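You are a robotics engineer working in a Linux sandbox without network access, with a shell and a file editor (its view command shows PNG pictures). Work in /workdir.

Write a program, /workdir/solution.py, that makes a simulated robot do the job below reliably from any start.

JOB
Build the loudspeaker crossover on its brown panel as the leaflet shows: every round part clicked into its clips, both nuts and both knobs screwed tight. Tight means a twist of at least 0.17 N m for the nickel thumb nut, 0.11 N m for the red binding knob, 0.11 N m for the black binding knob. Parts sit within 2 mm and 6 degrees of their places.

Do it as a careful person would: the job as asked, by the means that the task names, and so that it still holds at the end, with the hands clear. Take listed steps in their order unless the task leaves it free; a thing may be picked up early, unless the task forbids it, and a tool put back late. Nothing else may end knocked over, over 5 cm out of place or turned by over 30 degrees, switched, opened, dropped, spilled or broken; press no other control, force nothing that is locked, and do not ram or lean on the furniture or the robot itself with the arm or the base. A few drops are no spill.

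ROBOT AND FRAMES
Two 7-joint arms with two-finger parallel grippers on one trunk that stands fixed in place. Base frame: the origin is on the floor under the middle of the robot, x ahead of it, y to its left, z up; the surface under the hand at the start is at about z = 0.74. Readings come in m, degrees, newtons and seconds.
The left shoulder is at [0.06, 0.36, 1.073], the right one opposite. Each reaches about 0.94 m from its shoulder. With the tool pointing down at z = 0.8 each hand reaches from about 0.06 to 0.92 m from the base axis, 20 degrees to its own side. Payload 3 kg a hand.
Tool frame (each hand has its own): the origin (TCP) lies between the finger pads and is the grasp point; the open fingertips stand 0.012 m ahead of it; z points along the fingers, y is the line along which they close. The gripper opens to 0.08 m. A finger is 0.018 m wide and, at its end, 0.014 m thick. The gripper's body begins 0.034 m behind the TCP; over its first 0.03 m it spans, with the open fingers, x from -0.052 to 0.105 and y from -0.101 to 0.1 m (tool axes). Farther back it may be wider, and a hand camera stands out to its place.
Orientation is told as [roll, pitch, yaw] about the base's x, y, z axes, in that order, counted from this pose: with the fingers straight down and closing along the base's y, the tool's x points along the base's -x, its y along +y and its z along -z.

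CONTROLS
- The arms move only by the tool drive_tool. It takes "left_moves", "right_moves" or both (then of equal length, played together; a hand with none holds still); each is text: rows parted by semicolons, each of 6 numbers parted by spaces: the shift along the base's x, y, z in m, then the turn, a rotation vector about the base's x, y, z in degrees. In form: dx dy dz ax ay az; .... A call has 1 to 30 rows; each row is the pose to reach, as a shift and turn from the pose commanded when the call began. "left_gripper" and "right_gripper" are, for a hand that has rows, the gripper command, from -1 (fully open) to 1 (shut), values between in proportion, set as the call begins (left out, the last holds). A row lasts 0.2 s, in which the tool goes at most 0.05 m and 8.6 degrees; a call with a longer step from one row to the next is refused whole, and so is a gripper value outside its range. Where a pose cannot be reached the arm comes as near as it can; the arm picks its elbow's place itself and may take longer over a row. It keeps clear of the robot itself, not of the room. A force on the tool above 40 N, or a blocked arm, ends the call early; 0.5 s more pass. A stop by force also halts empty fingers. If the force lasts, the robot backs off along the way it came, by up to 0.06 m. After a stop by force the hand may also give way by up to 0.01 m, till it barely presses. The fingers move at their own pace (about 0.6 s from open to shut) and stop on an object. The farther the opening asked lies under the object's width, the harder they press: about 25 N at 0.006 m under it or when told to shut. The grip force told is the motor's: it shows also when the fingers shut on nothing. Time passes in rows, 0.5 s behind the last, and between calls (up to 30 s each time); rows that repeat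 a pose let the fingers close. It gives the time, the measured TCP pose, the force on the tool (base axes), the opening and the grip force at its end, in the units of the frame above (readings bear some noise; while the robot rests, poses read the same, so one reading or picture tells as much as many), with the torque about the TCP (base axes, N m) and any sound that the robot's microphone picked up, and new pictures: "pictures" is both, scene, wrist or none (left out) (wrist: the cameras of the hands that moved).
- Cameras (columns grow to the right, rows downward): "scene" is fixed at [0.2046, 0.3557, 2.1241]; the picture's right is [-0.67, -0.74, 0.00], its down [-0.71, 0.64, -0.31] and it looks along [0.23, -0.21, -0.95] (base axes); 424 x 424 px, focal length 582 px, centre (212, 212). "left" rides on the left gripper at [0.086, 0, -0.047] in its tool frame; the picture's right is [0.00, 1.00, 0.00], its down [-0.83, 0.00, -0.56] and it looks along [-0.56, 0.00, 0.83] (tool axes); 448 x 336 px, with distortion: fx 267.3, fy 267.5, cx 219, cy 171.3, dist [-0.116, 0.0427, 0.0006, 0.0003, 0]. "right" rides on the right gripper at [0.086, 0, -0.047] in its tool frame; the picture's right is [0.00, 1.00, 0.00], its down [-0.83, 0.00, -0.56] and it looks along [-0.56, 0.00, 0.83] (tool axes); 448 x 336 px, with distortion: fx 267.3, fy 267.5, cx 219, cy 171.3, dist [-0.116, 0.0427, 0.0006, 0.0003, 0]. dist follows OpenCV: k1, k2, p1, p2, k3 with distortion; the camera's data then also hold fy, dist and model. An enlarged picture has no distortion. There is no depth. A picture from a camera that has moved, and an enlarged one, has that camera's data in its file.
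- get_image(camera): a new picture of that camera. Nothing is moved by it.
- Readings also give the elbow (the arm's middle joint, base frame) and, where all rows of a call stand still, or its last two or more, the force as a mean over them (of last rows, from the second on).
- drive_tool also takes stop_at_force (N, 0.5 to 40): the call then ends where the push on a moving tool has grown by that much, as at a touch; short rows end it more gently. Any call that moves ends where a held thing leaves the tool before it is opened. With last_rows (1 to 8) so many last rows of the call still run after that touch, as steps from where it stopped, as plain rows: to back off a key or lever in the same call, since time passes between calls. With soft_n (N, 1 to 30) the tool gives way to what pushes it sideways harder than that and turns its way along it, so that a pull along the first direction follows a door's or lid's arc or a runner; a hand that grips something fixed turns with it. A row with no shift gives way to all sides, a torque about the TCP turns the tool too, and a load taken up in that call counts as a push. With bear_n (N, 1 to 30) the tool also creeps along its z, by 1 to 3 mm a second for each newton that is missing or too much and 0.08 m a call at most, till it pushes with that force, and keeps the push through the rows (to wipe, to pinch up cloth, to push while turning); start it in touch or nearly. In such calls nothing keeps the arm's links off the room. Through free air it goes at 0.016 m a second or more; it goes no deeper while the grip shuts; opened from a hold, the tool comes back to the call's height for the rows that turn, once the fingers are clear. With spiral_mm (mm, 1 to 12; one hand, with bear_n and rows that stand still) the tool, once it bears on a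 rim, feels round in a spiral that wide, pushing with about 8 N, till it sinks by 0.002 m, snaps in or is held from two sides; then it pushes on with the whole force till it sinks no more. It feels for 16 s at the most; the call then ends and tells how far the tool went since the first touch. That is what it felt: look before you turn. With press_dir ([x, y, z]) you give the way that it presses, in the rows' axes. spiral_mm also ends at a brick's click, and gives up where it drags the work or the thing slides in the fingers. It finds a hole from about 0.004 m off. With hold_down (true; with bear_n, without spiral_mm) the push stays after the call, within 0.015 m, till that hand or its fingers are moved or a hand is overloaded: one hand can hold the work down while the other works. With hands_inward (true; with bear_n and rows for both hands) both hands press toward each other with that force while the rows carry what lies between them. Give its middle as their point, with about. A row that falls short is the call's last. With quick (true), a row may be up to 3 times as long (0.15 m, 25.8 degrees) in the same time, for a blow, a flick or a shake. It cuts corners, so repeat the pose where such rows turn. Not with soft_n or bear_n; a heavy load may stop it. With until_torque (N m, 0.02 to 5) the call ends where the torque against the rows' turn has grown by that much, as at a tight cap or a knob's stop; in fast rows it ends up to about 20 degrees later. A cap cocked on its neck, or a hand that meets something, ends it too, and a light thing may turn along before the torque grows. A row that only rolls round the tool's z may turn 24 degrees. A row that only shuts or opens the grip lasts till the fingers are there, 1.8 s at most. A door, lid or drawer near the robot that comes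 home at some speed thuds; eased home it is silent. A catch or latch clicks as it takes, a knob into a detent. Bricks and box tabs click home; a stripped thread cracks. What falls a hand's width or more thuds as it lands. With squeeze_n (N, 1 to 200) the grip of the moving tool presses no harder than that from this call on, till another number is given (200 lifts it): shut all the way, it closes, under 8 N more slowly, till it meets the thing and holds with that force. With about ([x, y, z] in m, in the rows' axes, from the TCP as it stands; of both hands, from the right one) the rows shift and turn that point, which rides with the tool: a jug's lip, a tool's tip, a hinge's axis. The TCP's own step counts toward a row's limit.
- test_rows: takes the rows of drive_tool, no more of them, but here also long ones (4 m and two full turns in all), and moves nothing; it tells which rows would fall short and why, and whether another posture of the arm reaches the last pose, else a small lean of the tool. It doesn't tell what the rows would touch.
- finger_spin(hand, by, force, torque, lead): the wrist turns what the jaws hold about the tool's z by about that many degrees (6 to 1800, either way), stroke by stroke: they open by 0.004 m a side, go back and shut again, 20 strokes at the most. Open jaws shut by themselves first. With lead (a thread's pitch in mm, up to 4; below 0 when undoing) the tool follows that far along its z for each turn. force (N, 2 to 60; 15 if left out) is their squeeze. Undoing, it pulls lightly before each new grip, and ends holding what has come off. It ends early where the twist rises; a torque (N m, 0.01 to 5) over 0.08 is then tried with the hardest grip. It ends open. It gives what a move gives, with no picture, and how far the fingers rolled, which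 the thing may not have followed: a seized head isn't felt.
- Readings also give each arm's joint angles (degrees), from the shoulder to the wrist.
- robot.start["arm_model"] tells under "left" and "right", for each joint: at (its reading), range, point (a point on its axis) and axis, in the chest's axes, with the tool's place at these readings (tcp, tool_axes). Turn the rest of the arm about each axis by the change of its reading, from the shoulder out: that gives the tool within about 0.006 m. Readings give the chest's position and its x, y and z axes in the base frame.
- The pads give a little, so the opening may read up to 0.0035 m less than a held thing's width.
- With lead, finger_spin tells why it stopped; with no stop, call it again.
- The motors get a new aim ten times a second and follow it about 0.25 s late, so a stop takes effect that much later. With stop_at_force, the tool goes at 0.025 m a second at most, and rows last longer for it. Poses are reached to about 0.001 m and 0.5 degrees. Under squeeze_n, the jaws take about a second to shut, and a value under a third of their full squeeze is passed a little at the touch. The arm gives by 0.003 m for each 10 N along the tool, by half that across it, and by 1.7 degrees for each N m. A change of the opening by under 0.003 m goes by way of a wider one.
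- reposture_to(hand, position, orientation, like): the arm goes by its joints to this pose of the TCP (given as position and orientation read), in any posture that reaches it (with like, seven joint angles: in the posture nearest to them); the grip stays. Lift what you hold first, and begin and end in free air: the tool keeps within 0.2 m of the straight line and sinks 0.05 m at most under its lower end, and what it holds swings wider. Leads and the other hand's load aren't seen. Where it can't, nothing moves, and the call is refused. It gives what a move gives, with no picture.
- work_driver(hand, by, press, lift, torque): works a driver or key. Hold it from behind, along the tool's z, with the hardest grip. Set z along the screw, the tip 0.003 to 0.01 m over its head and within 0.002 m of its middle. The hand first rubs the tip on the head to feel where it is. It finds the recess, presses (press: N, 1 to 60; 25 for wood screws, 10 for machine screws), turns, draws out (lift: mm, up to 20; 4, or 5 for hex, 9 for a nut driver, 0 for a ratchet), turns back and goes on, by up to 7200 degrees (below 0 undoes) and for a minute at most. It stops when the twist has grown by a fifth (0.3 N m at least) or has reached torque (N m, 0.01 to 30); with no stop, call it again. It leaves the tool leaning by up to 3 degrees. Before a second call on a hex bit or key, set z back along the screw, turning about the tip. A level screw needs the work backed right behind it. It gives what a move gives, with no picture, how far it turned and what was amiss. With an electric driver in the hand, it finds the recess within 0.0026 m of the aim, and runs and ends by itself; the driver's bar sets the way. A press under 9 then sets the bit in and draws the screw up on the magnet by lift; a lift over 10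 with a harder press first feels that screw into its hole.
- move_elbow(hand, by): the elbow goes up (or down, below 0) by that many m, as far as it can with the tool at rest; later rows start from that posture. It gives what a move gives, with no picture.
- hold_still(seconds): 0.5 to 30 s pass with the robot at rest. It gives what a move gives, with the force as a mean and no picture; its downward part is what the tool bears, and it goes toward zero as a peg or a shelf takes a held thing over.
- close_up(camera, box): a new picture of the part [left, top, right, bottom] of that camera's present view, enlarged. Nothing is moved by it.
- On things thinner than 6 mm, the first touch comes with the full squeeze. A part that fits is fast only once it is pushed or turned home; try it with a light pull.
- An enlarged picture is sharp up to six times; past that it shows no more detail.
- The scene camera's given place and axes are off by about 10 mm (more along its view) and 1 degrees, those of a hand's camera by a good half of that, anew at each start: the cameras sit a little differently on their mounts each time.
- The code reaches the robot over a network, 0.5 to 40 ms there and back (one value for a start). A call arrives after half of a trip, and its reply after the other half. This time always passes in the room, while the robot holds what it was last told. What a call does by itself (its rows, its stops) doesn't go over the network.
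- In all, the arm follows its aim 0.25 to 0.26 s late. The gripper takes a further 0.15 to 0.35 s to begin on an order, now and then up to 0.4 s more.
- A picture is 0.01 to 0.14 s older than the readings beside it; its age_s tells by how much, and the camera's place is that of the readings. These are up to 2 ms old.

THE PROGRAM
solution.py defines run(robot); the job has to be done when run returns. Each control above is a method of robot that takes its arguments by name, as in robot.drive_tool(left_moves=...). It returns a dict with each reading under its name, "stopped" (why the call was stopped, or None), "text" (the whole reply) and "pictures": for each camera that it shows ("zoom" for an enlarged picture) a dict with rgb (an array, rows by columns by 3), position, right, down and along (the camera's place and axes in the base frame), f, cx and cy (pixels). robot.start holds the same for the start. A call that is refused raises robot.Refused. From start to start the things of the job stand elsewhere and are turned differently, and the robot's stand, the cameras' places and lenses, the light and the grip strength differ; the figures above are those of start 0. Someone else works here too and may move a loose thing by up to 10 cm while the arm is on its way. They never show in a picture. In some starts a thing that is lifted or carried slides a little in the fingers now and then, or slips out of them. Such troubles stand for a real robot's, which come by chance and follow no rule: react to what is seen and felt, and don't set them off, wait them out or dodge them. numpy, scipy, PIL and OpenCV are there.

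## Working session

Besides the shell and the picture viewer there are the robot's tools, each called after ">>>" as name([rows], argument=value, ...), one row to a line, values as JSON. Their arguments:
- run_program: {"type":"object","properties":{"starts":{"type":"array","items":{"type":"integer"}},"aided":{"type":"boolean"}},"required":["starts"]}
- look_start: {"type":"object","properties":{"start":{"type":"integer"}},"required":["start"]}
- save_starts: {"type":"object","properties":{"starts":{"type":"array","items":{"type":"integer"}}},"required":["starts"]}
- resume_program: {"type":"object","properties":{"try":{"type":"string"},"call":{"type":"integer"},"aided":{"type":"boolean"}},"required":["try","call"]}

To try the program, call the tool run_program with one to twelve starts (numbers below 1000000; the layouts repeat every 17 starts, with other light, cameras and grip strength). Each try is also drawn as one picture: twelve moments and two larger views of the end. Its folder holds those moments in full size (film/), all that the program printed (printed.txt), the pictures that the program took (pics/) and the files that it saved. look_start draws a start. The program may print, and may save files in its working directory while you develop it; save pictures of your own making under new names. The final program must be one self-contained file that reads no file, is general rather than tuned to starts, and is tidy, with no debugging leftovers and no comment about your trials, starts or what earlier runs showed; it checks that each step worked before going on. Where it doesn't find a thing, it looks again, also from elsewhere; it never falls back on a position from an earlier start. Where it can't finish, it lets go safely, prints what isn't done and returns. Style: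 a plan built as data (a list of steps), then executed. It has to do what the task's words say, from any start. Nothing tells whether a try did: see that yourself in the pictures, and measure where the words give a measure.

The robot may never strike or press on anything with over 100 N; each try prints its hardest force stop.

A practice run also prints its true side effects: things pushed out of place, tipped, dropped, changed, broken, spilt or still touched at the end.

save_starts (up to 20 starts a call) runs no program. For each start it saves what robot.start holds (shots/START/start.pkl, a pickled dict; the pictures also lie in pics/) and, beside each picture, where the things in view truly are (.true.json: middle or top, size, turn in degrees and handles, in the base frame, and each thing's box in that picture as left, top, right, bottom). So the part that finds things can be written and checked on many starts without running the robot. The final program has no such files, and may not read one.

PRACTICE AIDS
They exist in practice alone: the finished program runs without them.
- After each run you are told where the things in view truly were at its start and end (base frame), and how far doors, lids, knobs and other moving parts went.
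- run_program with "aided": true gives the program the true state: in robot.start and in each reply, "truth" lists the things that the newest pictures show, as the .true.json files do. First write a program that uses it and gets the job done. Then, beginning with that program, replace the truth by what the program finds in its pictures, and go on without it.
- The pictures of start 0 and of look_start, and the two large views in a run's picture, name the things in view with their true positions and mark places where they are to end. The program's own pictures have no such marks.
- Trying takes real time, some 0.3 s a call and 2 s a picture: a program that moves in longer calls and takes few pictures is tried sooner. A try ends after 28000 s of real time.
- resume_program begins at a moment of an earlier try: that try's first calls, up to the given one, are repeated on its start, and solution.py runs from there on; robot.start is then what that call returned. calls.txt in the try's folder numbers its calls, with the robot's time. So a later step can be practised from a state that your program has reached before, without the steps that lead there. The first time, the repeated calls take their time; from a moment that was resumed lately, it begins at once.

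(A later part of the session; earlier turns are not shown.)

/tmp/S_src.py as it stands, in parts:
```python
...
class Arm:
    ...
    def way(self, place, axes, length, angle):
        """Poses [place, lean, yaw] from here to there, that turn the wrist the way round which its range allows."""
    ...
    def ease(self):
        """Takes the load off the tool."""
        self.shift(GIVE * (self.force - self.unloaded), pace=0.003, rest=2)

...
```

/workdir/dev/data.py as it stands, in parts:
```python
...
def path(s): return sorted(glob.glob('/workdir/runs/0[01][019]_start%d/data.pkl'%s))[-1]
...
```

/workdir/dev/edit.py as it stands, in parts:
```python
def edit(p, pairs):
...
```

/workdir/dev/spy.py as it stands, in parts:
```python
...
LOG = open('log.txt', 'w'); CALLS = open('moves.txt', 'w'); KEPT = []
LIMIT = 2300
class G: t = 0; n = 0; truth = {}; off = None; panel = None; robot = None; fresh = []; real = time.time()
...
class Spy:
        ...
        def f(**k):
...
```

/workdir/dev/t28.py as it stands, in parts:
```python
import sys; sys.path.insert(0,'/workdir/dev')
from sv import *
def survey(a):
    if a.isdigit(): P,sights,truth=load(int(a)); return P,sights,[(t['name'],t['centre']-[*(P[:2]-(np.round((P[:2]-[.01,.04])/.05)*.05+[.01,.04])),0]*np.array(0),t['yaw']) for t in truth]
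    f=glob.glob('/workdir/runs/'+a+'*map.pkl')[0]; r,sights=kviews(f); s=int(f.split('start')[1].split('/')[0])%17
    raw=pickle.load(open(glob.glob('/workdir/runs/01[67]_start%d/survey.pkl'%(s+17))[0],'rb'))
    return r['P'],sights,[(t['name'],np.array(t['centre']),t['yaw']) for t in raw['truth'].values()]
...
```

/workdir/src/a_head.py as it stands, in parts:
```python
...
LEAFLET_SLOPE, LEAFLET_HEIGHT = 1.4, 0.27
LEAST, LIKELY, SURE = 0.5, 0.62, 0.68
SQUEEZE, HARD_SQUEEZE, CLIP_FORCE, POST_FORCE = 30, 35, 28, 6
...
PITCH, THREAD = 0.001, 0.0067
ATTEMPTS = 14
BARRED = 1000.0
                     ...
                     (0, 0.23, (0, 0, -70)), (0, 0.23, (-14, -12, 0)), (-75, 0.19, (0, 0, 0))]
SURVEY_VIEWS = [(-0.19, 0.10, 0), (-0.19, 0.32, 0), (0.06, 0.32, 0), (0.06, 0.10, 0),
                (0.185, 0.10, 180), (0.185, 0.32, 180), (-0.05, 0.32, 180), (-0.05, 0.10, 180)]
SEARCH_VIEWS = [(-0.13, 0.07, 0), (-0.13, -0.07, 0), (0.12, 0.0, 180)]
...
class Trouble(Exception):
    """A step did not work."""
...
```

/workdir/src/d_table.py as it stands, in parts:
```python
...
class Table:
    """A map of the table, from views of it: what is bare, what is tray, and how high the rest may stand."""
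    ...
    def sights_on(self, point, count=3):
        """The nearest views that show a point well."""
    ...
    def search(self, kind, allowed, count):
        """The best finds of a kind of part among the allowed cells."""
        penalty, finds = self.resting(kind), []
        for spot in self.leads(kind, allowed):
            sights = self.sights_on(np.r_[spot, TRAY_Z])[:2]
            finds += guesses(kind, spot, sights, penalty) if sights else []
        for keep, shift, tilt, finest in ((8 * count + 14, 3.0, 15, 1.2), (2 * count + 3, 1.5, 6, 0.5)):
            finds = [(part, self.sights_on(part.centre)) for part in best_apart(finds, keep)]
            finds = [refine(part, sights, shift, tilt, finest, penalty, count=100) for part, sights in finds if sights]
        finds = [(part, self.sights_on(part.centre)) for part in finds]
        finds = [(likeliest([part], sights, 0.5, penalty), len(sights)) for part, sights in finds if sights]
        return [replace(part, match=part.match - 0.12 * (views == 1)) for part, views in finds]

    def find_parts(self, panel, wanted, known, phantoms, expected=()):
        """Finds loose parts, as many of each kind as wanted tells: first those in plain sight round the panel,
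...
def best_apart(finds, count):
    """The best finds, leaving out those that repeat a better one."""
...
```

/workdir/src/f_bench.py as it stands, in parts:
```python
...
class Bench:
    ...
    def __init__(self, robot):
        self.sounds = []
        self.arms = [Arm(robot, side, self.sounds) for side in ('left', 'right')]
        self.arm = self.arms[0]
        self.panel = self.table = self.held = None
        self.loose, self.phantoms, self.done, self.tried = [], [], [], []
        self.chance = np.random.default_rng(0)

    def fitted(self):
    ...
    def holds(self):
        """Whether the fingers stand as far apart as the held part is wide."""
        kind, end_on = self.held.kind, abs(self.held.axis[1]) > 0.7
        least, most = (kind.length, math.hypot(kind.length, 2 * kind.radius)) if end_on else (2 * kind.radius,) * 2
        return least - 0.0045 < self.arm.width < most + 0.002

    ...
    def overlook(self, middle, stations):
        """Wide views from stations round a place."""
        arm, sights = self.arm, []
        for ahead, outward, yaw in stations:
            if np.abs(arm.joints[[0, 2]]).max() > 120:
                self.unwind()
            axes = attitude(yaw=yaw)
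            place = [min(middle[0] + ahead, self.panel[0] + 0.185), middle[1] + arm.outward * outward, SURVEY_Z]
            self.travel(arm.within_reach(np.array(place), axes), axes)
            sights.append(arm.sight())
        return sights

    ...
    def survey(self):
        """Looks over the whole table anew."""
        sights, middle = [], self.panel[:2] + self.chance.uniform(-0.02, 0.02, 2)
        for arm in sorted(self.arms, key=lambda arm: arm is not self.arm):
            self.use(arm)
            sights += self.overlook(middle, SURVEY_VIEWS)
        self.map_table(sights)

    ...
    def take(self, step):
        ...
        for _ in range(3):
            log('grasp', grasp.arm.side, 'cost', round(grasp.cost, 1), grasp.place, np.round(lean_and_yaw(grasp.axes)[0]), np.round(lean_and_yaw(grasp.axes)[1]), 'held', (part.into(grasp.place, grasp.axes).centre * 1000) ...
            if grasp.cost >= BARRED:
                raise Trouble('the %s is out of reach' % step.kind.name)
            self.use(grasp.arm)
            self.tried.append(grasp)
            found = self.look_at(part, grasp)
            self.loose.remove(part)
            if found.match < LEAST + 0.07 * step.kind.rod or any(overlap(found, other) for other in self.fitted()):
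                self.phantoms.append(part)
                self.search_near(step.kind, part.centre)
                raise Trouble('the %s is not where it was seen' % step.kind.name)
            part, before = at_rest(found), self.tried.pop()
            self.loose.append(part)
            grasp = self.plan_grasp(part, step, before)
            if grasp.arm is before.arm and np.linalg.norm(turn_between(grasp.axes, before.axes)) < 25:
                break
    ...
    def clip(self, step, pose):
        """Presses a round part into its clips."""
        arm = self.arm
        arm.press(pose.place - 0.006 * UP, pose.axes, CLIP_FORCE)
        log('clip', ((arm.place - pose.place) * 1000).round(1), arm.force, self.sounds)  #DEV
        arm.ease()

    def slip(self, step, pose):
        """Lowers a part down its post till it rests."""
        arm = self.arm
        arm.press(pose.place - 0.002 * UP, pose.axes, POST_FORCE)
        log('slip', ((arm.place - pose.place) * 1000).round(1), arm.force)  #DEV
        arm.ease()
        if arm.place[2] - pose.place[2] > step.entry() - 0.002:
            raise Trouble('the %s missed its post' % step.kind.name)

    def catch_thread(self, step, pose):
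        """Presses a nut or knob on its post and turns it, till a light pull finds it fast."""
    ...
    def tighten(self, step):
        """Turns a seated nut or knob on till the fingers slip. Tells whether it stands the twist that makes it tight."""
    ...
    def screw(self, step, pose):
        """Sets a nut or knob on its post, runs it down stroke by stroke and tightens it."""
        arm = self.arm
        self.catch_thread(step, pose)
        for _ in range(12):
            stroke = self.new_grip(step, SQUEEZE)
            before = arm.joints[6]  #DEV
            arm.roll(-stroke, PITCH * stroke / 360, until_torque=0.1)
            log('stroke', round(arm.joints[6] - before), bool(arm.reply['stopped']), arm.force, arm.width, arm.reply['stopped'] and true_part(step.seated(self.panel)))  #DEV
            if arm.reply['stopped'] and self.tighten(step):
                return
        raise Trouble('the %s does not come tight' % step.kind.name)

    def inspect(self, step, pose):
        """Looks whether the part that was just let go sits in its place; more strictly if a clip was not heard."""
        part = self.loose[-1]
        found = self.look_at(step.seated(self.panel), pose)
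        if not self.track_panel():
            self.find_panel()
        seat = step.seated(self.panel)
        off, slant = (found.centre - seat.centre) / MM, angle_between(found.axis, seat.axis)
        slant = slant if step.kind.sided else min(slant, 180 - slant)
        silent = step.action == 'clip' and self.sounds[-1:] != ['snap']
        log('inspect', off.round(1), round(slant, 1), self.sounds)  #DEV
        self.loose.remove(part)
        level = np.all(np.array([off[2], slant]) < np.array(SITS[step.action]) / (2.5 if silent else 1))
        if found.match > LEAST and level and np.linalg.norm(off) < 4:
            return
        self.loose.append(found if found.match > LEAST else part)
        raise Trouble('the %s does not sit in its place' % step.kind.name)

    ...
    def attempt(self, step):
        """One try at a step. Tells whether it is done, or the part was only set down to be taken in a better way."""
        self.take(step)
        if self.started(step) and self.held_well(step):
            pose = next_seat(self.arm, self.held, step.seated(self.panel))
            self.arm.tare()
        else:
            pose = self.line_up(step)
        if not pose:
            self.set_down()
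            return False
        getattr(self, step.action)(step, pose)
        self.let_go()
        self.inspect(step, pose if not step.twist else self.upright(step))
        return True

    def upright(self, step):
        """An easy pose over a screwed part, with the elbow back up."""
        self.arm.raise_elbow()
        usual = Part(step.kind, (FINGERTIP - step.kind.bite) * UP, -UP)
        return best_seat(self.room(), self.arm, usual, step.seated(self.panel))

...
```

View /workdir/v/a.png

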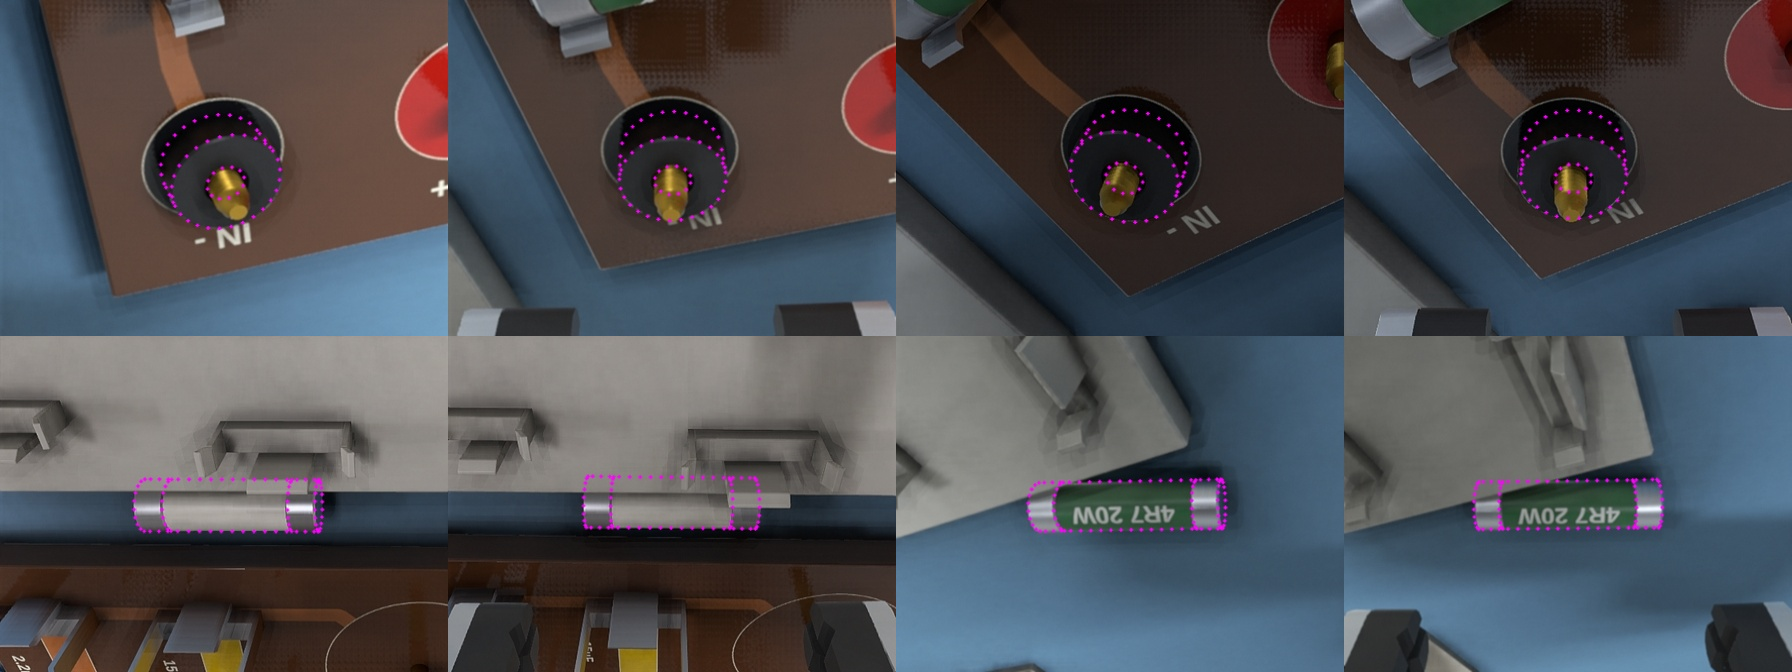

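```bash
cd /workdir; cat > /tmp/e2.py <<'E'
import sys; sys.path.insert(0,'/workdir/dev')
from edit import edit
edit('src/d_table.py',[
("((8 * count + 14, 3.0, 15, 1.2), (2 * count + 3, 1.5, 6, 0.5))","((80, 3.0, 15, 1.2), (20, 1.5, 6, 0.5))"),
("        finds = [(part, self.sights_on(part.centre)) for part in finds]\n        finds = [(likeliest","        finds = [(part, self.sights_on(part.centre)) for part in best_apart(finds, 2 * count + 5)]\n        finds = [(likeliest"),
])
edit('src/a_head.py',[
("LEAST, LIKELY, SURE = 0.5, 0.62, 0.68","FAINT, LEAST, LIKELY, SURE = 0.35, 0.5, 0.62, 0.68"),
("ATTEMPTS = 14","ATTEMPTS = 20"),
("(0.06, 0.32, 0), (0.06, 0.10, 0),\n","(0.06, 0.32, 0), (0.13, 0.29, 0), (0.06, 0.10, 0),\n"),
])
edit('src/f_bench.py',[
("self.panel[0] + 0.185)","self.panel[0] + 0.235)"),
("        sights, middle = [], self.panel[:2] + self.chance.uniform(-0.02, 0.02, 2)\n","        sights, middle = [], self.panel[:2] + [next(self.offsets), self.chance.uniform(-0.02, 0.02)]\n"),
('"""Looks over the whole table anew."""','"""Looks over the whole table anew, each time from somewhat other places."""'),
("        self.chance = np.random.default_rng(0)\n","        self.chance, self.offsets = np.random.default_rng(0), itertools.cycle((0.02, -0.06, 0.05, -0.02))\n"),
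("            if found.match < LEAST + 0.07 * step.kind.rod or any(","            least = max(LIKELY - 0.015 * len(self.tried), LEAST) if step.kind.rod else LEAST\n            if found.match < least or any("),
("""        \"\"\"Presses a round part into its clips.\"\"\"""","""        \"\"\"Presses a round part into its clips. Tells whether it was heard to click in.\"\"\""""),
("        arm.ease()\n\n    def slip","        arm.ease()\n        return self.sounds[-1:] == ['snap']\n\n    def slip"),
('"""Lowers a part down its post till it rests."""','"""Lowers a part down its post till it rests. Tells whether it was felt to go all the way."""'),
("            raise Trouble('the %s missed its post' % step.kind.name)\n","            raise Trouble('the %s missed its post' % step.kind.name)\n        return self.holds() and arm.place[2] - pose.place[2] < 0.003\n"),
("            if arm.reply['stopped'] and self.tighten(step):\n                return\n","            if arm.reply['stopped'] and self.tighten(step):\n                return True\n"),
("runs it down stroke by stroke and tightens it.\"\"\"","runs it down stroke by stroke and tightens it. Tells that it is tight.\"\"\""),
(("    def inspect(self","        part = self.loose[-1]"),'''    def inspect(self, step, pose, felt):
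        """Looks whether the part that was just let go sits in its place; more strictly if it was not felt to go home."""
'''),
("        silent = step.action == 'clip' and self.sounds[-1:] != ['snap']\n",""),
("round(slant, 1), self.sounds)","round(slant, 1), felt)"),
("(2.5 if silent else 1))\n        if found.match > LEAST and level and np.linalg.norm(off) < 4:\n","(1 if felt else 2.5))\n        if found.match > LEAST and level and np.linalg.norm(off) < 4 or felt and FAINT < found.match < LIKELY:\n"),
("        getattr(self, step.action)(step, pose)\n","        felt = getattr(self, step.action)(step, pose)\n"),
("self.upright(step))\n","self.upright(step), felt)\n"),
])
E
python3 /tmp/e2.py; sed -i 's/^LIMIT = 2300/LIMIT = 3200/' dev/spy.py; dev/build.sh; cat > dev/sv4.py <<'E'
"""Survey benchmark on the first maps of earlier runs."""
import sys; sys.path.insert(0,'/workdir/dev')
from t28 import *
from multiprocessing import Pool
WANT=S.Counter(st.kind for st in S.PLAN)
def one(a):
    P,sights,truth=survey(a); t0=time.time(); T=S.Table(P,sights); parts=T.find_parts(P,WANT,[],[])
    err=lambda p:min([np.linalg.norm(p.centre-t[1])*1000 for t in truth if t[0]==p.kind.name],default=-1)
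    print(a,len(parts),'t%.0f'%(time.time()-t0),[k.name for k in WANT if sum(p.kind is k for p in parts)<WANT[k]],['%s %.2f e%.0f'%(p.kind.name[:11],p.match,err(p)) for p in parts if err(p)>5 or p.match<.58],flush=True)
if __name__=='__main__':
    A=sys.argv[1:] or [f[len('/workdir/runs/'):-8] for f in sorted(glob.glob('/workdir/runs/02[1-9]*/k02[01]*map.pkl'))[::-1]]+[str(i) for i in range(17)]
    with Pool(2,maxtasksperchild=1) as p: p.map(one,A,1)
E
(OMP_NUM_THREADS=1 timeout 4000 python3 dev/sv4.py > /tmp/sv4.txt 2>&1 &)
```

```text
2037 solution.py
```

>>> run_program(starts=[80,70,52,67,56,57,61], aided=true)

```text
start 80: the simulator could not run this start; take another

start 70: the simulator could not run this start; take another

start 52: the simulator could not run this start; take another

start 67: the simulator could not run this start; take another

start 56: the simulator could not run this start; take another

start 57: the simulator could not run this start; take another

start 61: the program did not end by itself; ended at 198 s after 214 calls; force stops 0; side effects: none; picture: runs/025_start61/film.png
truly, at the start (base frame, m): large air coil middle [0.725, -0.25, 0.762], turned 110.0 degrees; clamp disc middle [0.607, -0.213, 0.762], turned -90.0 degrees; small air coil middle [0.692, -0.137, 0.75], turned 37.0 degrees; clamp disc middle [0.607, -0.301, 0.762], turned -90.0 degrees; red post collar middle [0.435, -0.131, 0.744], turned 152.0 degrees; black post collar middle [0.568, -0.363, 0.744], turned 166.0 degrees; green power resistor middle [0.75, 0.305, 0.747], turned -160.0 degrees; blue film capacitor middle [0.736, -0.039, 0.748], turned -34.0 degrees; white speaker fuse middle [0.534, 0.232, 0.759], turned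 -156.0 degrees; yellow film capacitor middle [0.418, 0.21, 0.753], turned -165.0 degrees; red tweeter capacitor middle [0.412, 0.362, 0.75], turned 45.0 degrees; green power resistor middle [0.694, 0.189, 0.759], turned -55.0 degrees; iron-cored coil middle [0.725, 0.108, 0.752], turned -88.0 degrees; nickel thumb nut middle [0.414, -0.004, 0.747], turned -79.0 degrees; nickel thumb nut middle [0.504, -0.356, 0.747], turned -91.0 degrees; red binding knob middle [0.418, -0.267, 0.749], turned -14.0 degrees
truly, at the end (base frame, m): large air coil middle [0.725, -0.25, 0.762], turned 110.0 degrees; clamp disc middle [0.607, -0.213, 0.762], turned -90.0 degrees; small air coil middle [0.692, -0.137, 0.75], turned 37.0 degrees; clamp disc middle [0.607, -0.301, 0.762], turned -90.0 degrees; red post collar middle [0.435, -0.131, 0.744], turned 152.0 degrees; black post collar middle [0.568, -0.363, 0.744], turned 166.0 degrees; blue film capacitor middle [0.736, -0.039, 0.748], turned -34.0 degrees; yellow film capacitor middle [0.418, 0.21, 0.753], turned -165.0 degrees; red tweeter capacitor middle [0.412, 0.362, 0.75], turned 45.0 degrees; iron-cored coil middle [0.725, 0.108, 0.752], turned -88.0 degrees; nickel thumb nut middle [0.414, -0.004, 0.747], turned -79.0 degrees; nickel thumb nut middle [0.504, -0.356, 0.747], turned -91.0 degrees; red binding knob middle [0.418, -0.267, 0.749], turned -14.0 degrees; black binding knob middle [0.434, -0.181, 0.749], turned 155.0 degrees; crossover panel middle [0.56, -0.01, 0.767], turned -90.0 degrees; grey coil carrier middle [0.595, -0.255, 0.751], turned -90.0 degrees
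```

```bash
cd /workdir; ls runs | tail -20; ls runs/025_start61; tail -30 runs/025_start61/log.txt; cat runs/025_start61/printed.txt | tail; cat /tmp/sv4.txt | tail -40; ps aux --sort=-%cpu | head -5; free -m
```

```text
023_start38
023_start39
023_start40
023_start41
023_start44
023_start46
023_start48
023_start49
023_start50
024_start51
024_start55
024_start63
024_start65
025_start52
025_start56
025_start57
025_start61
025_start67
025_start70
025_start80
calls.txt
film
film.png
log.txt
moves.txt
pics
printed.txt
solution.py
4/4 spot 0.82 [ 0.5625 -0.013   0.754  -0.0349]
53/27 calibrated left [560.2 -10.3 754.   -2.    0.5  -2.4   5.2   1.6   5.3 -11.5] 2441 0.97 [0.2 1.2 0.3] [ 85.9  -0.1 -47.6]
159/79 calibrated right [560.2 -10.5 754.    0.1  -5.7  -4.6   6.   -7.3   0.8   4.6] 2412 0.95 [ 0.4 -1.2 -0.2] [ 85.8  -0.1 -47.7]
214/109 tray 7987 [0.036 0.246] 0
024_start65/k0202 17 t91 [] []
024_start63/k0202 17 t106 [] []
023_start49/k0202 17 t1147 [] ['green power 0.58 e1']
023_start48/k0202 17 t492 [] []
023_start38/k0202 17 t70 [] []
023_start41/k0202 17 t72 [] []
023_start34/k0202 17 t67 [] []
0 17 t69 [] []
2 17 t62 [] []
1 17 t67 [] []
USER       PID %CPU %MEM    VSZ   RSS TTY      STAT START   TIME COMMAND
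root        51 10.7  0.0      0     0 ?        S    12:09   7:07 [kswapd0]
               total        used        free      shared  buff/cache   available
Mem:            3984        2059        1909          13         239        1924
Swap:              0           0           0
```

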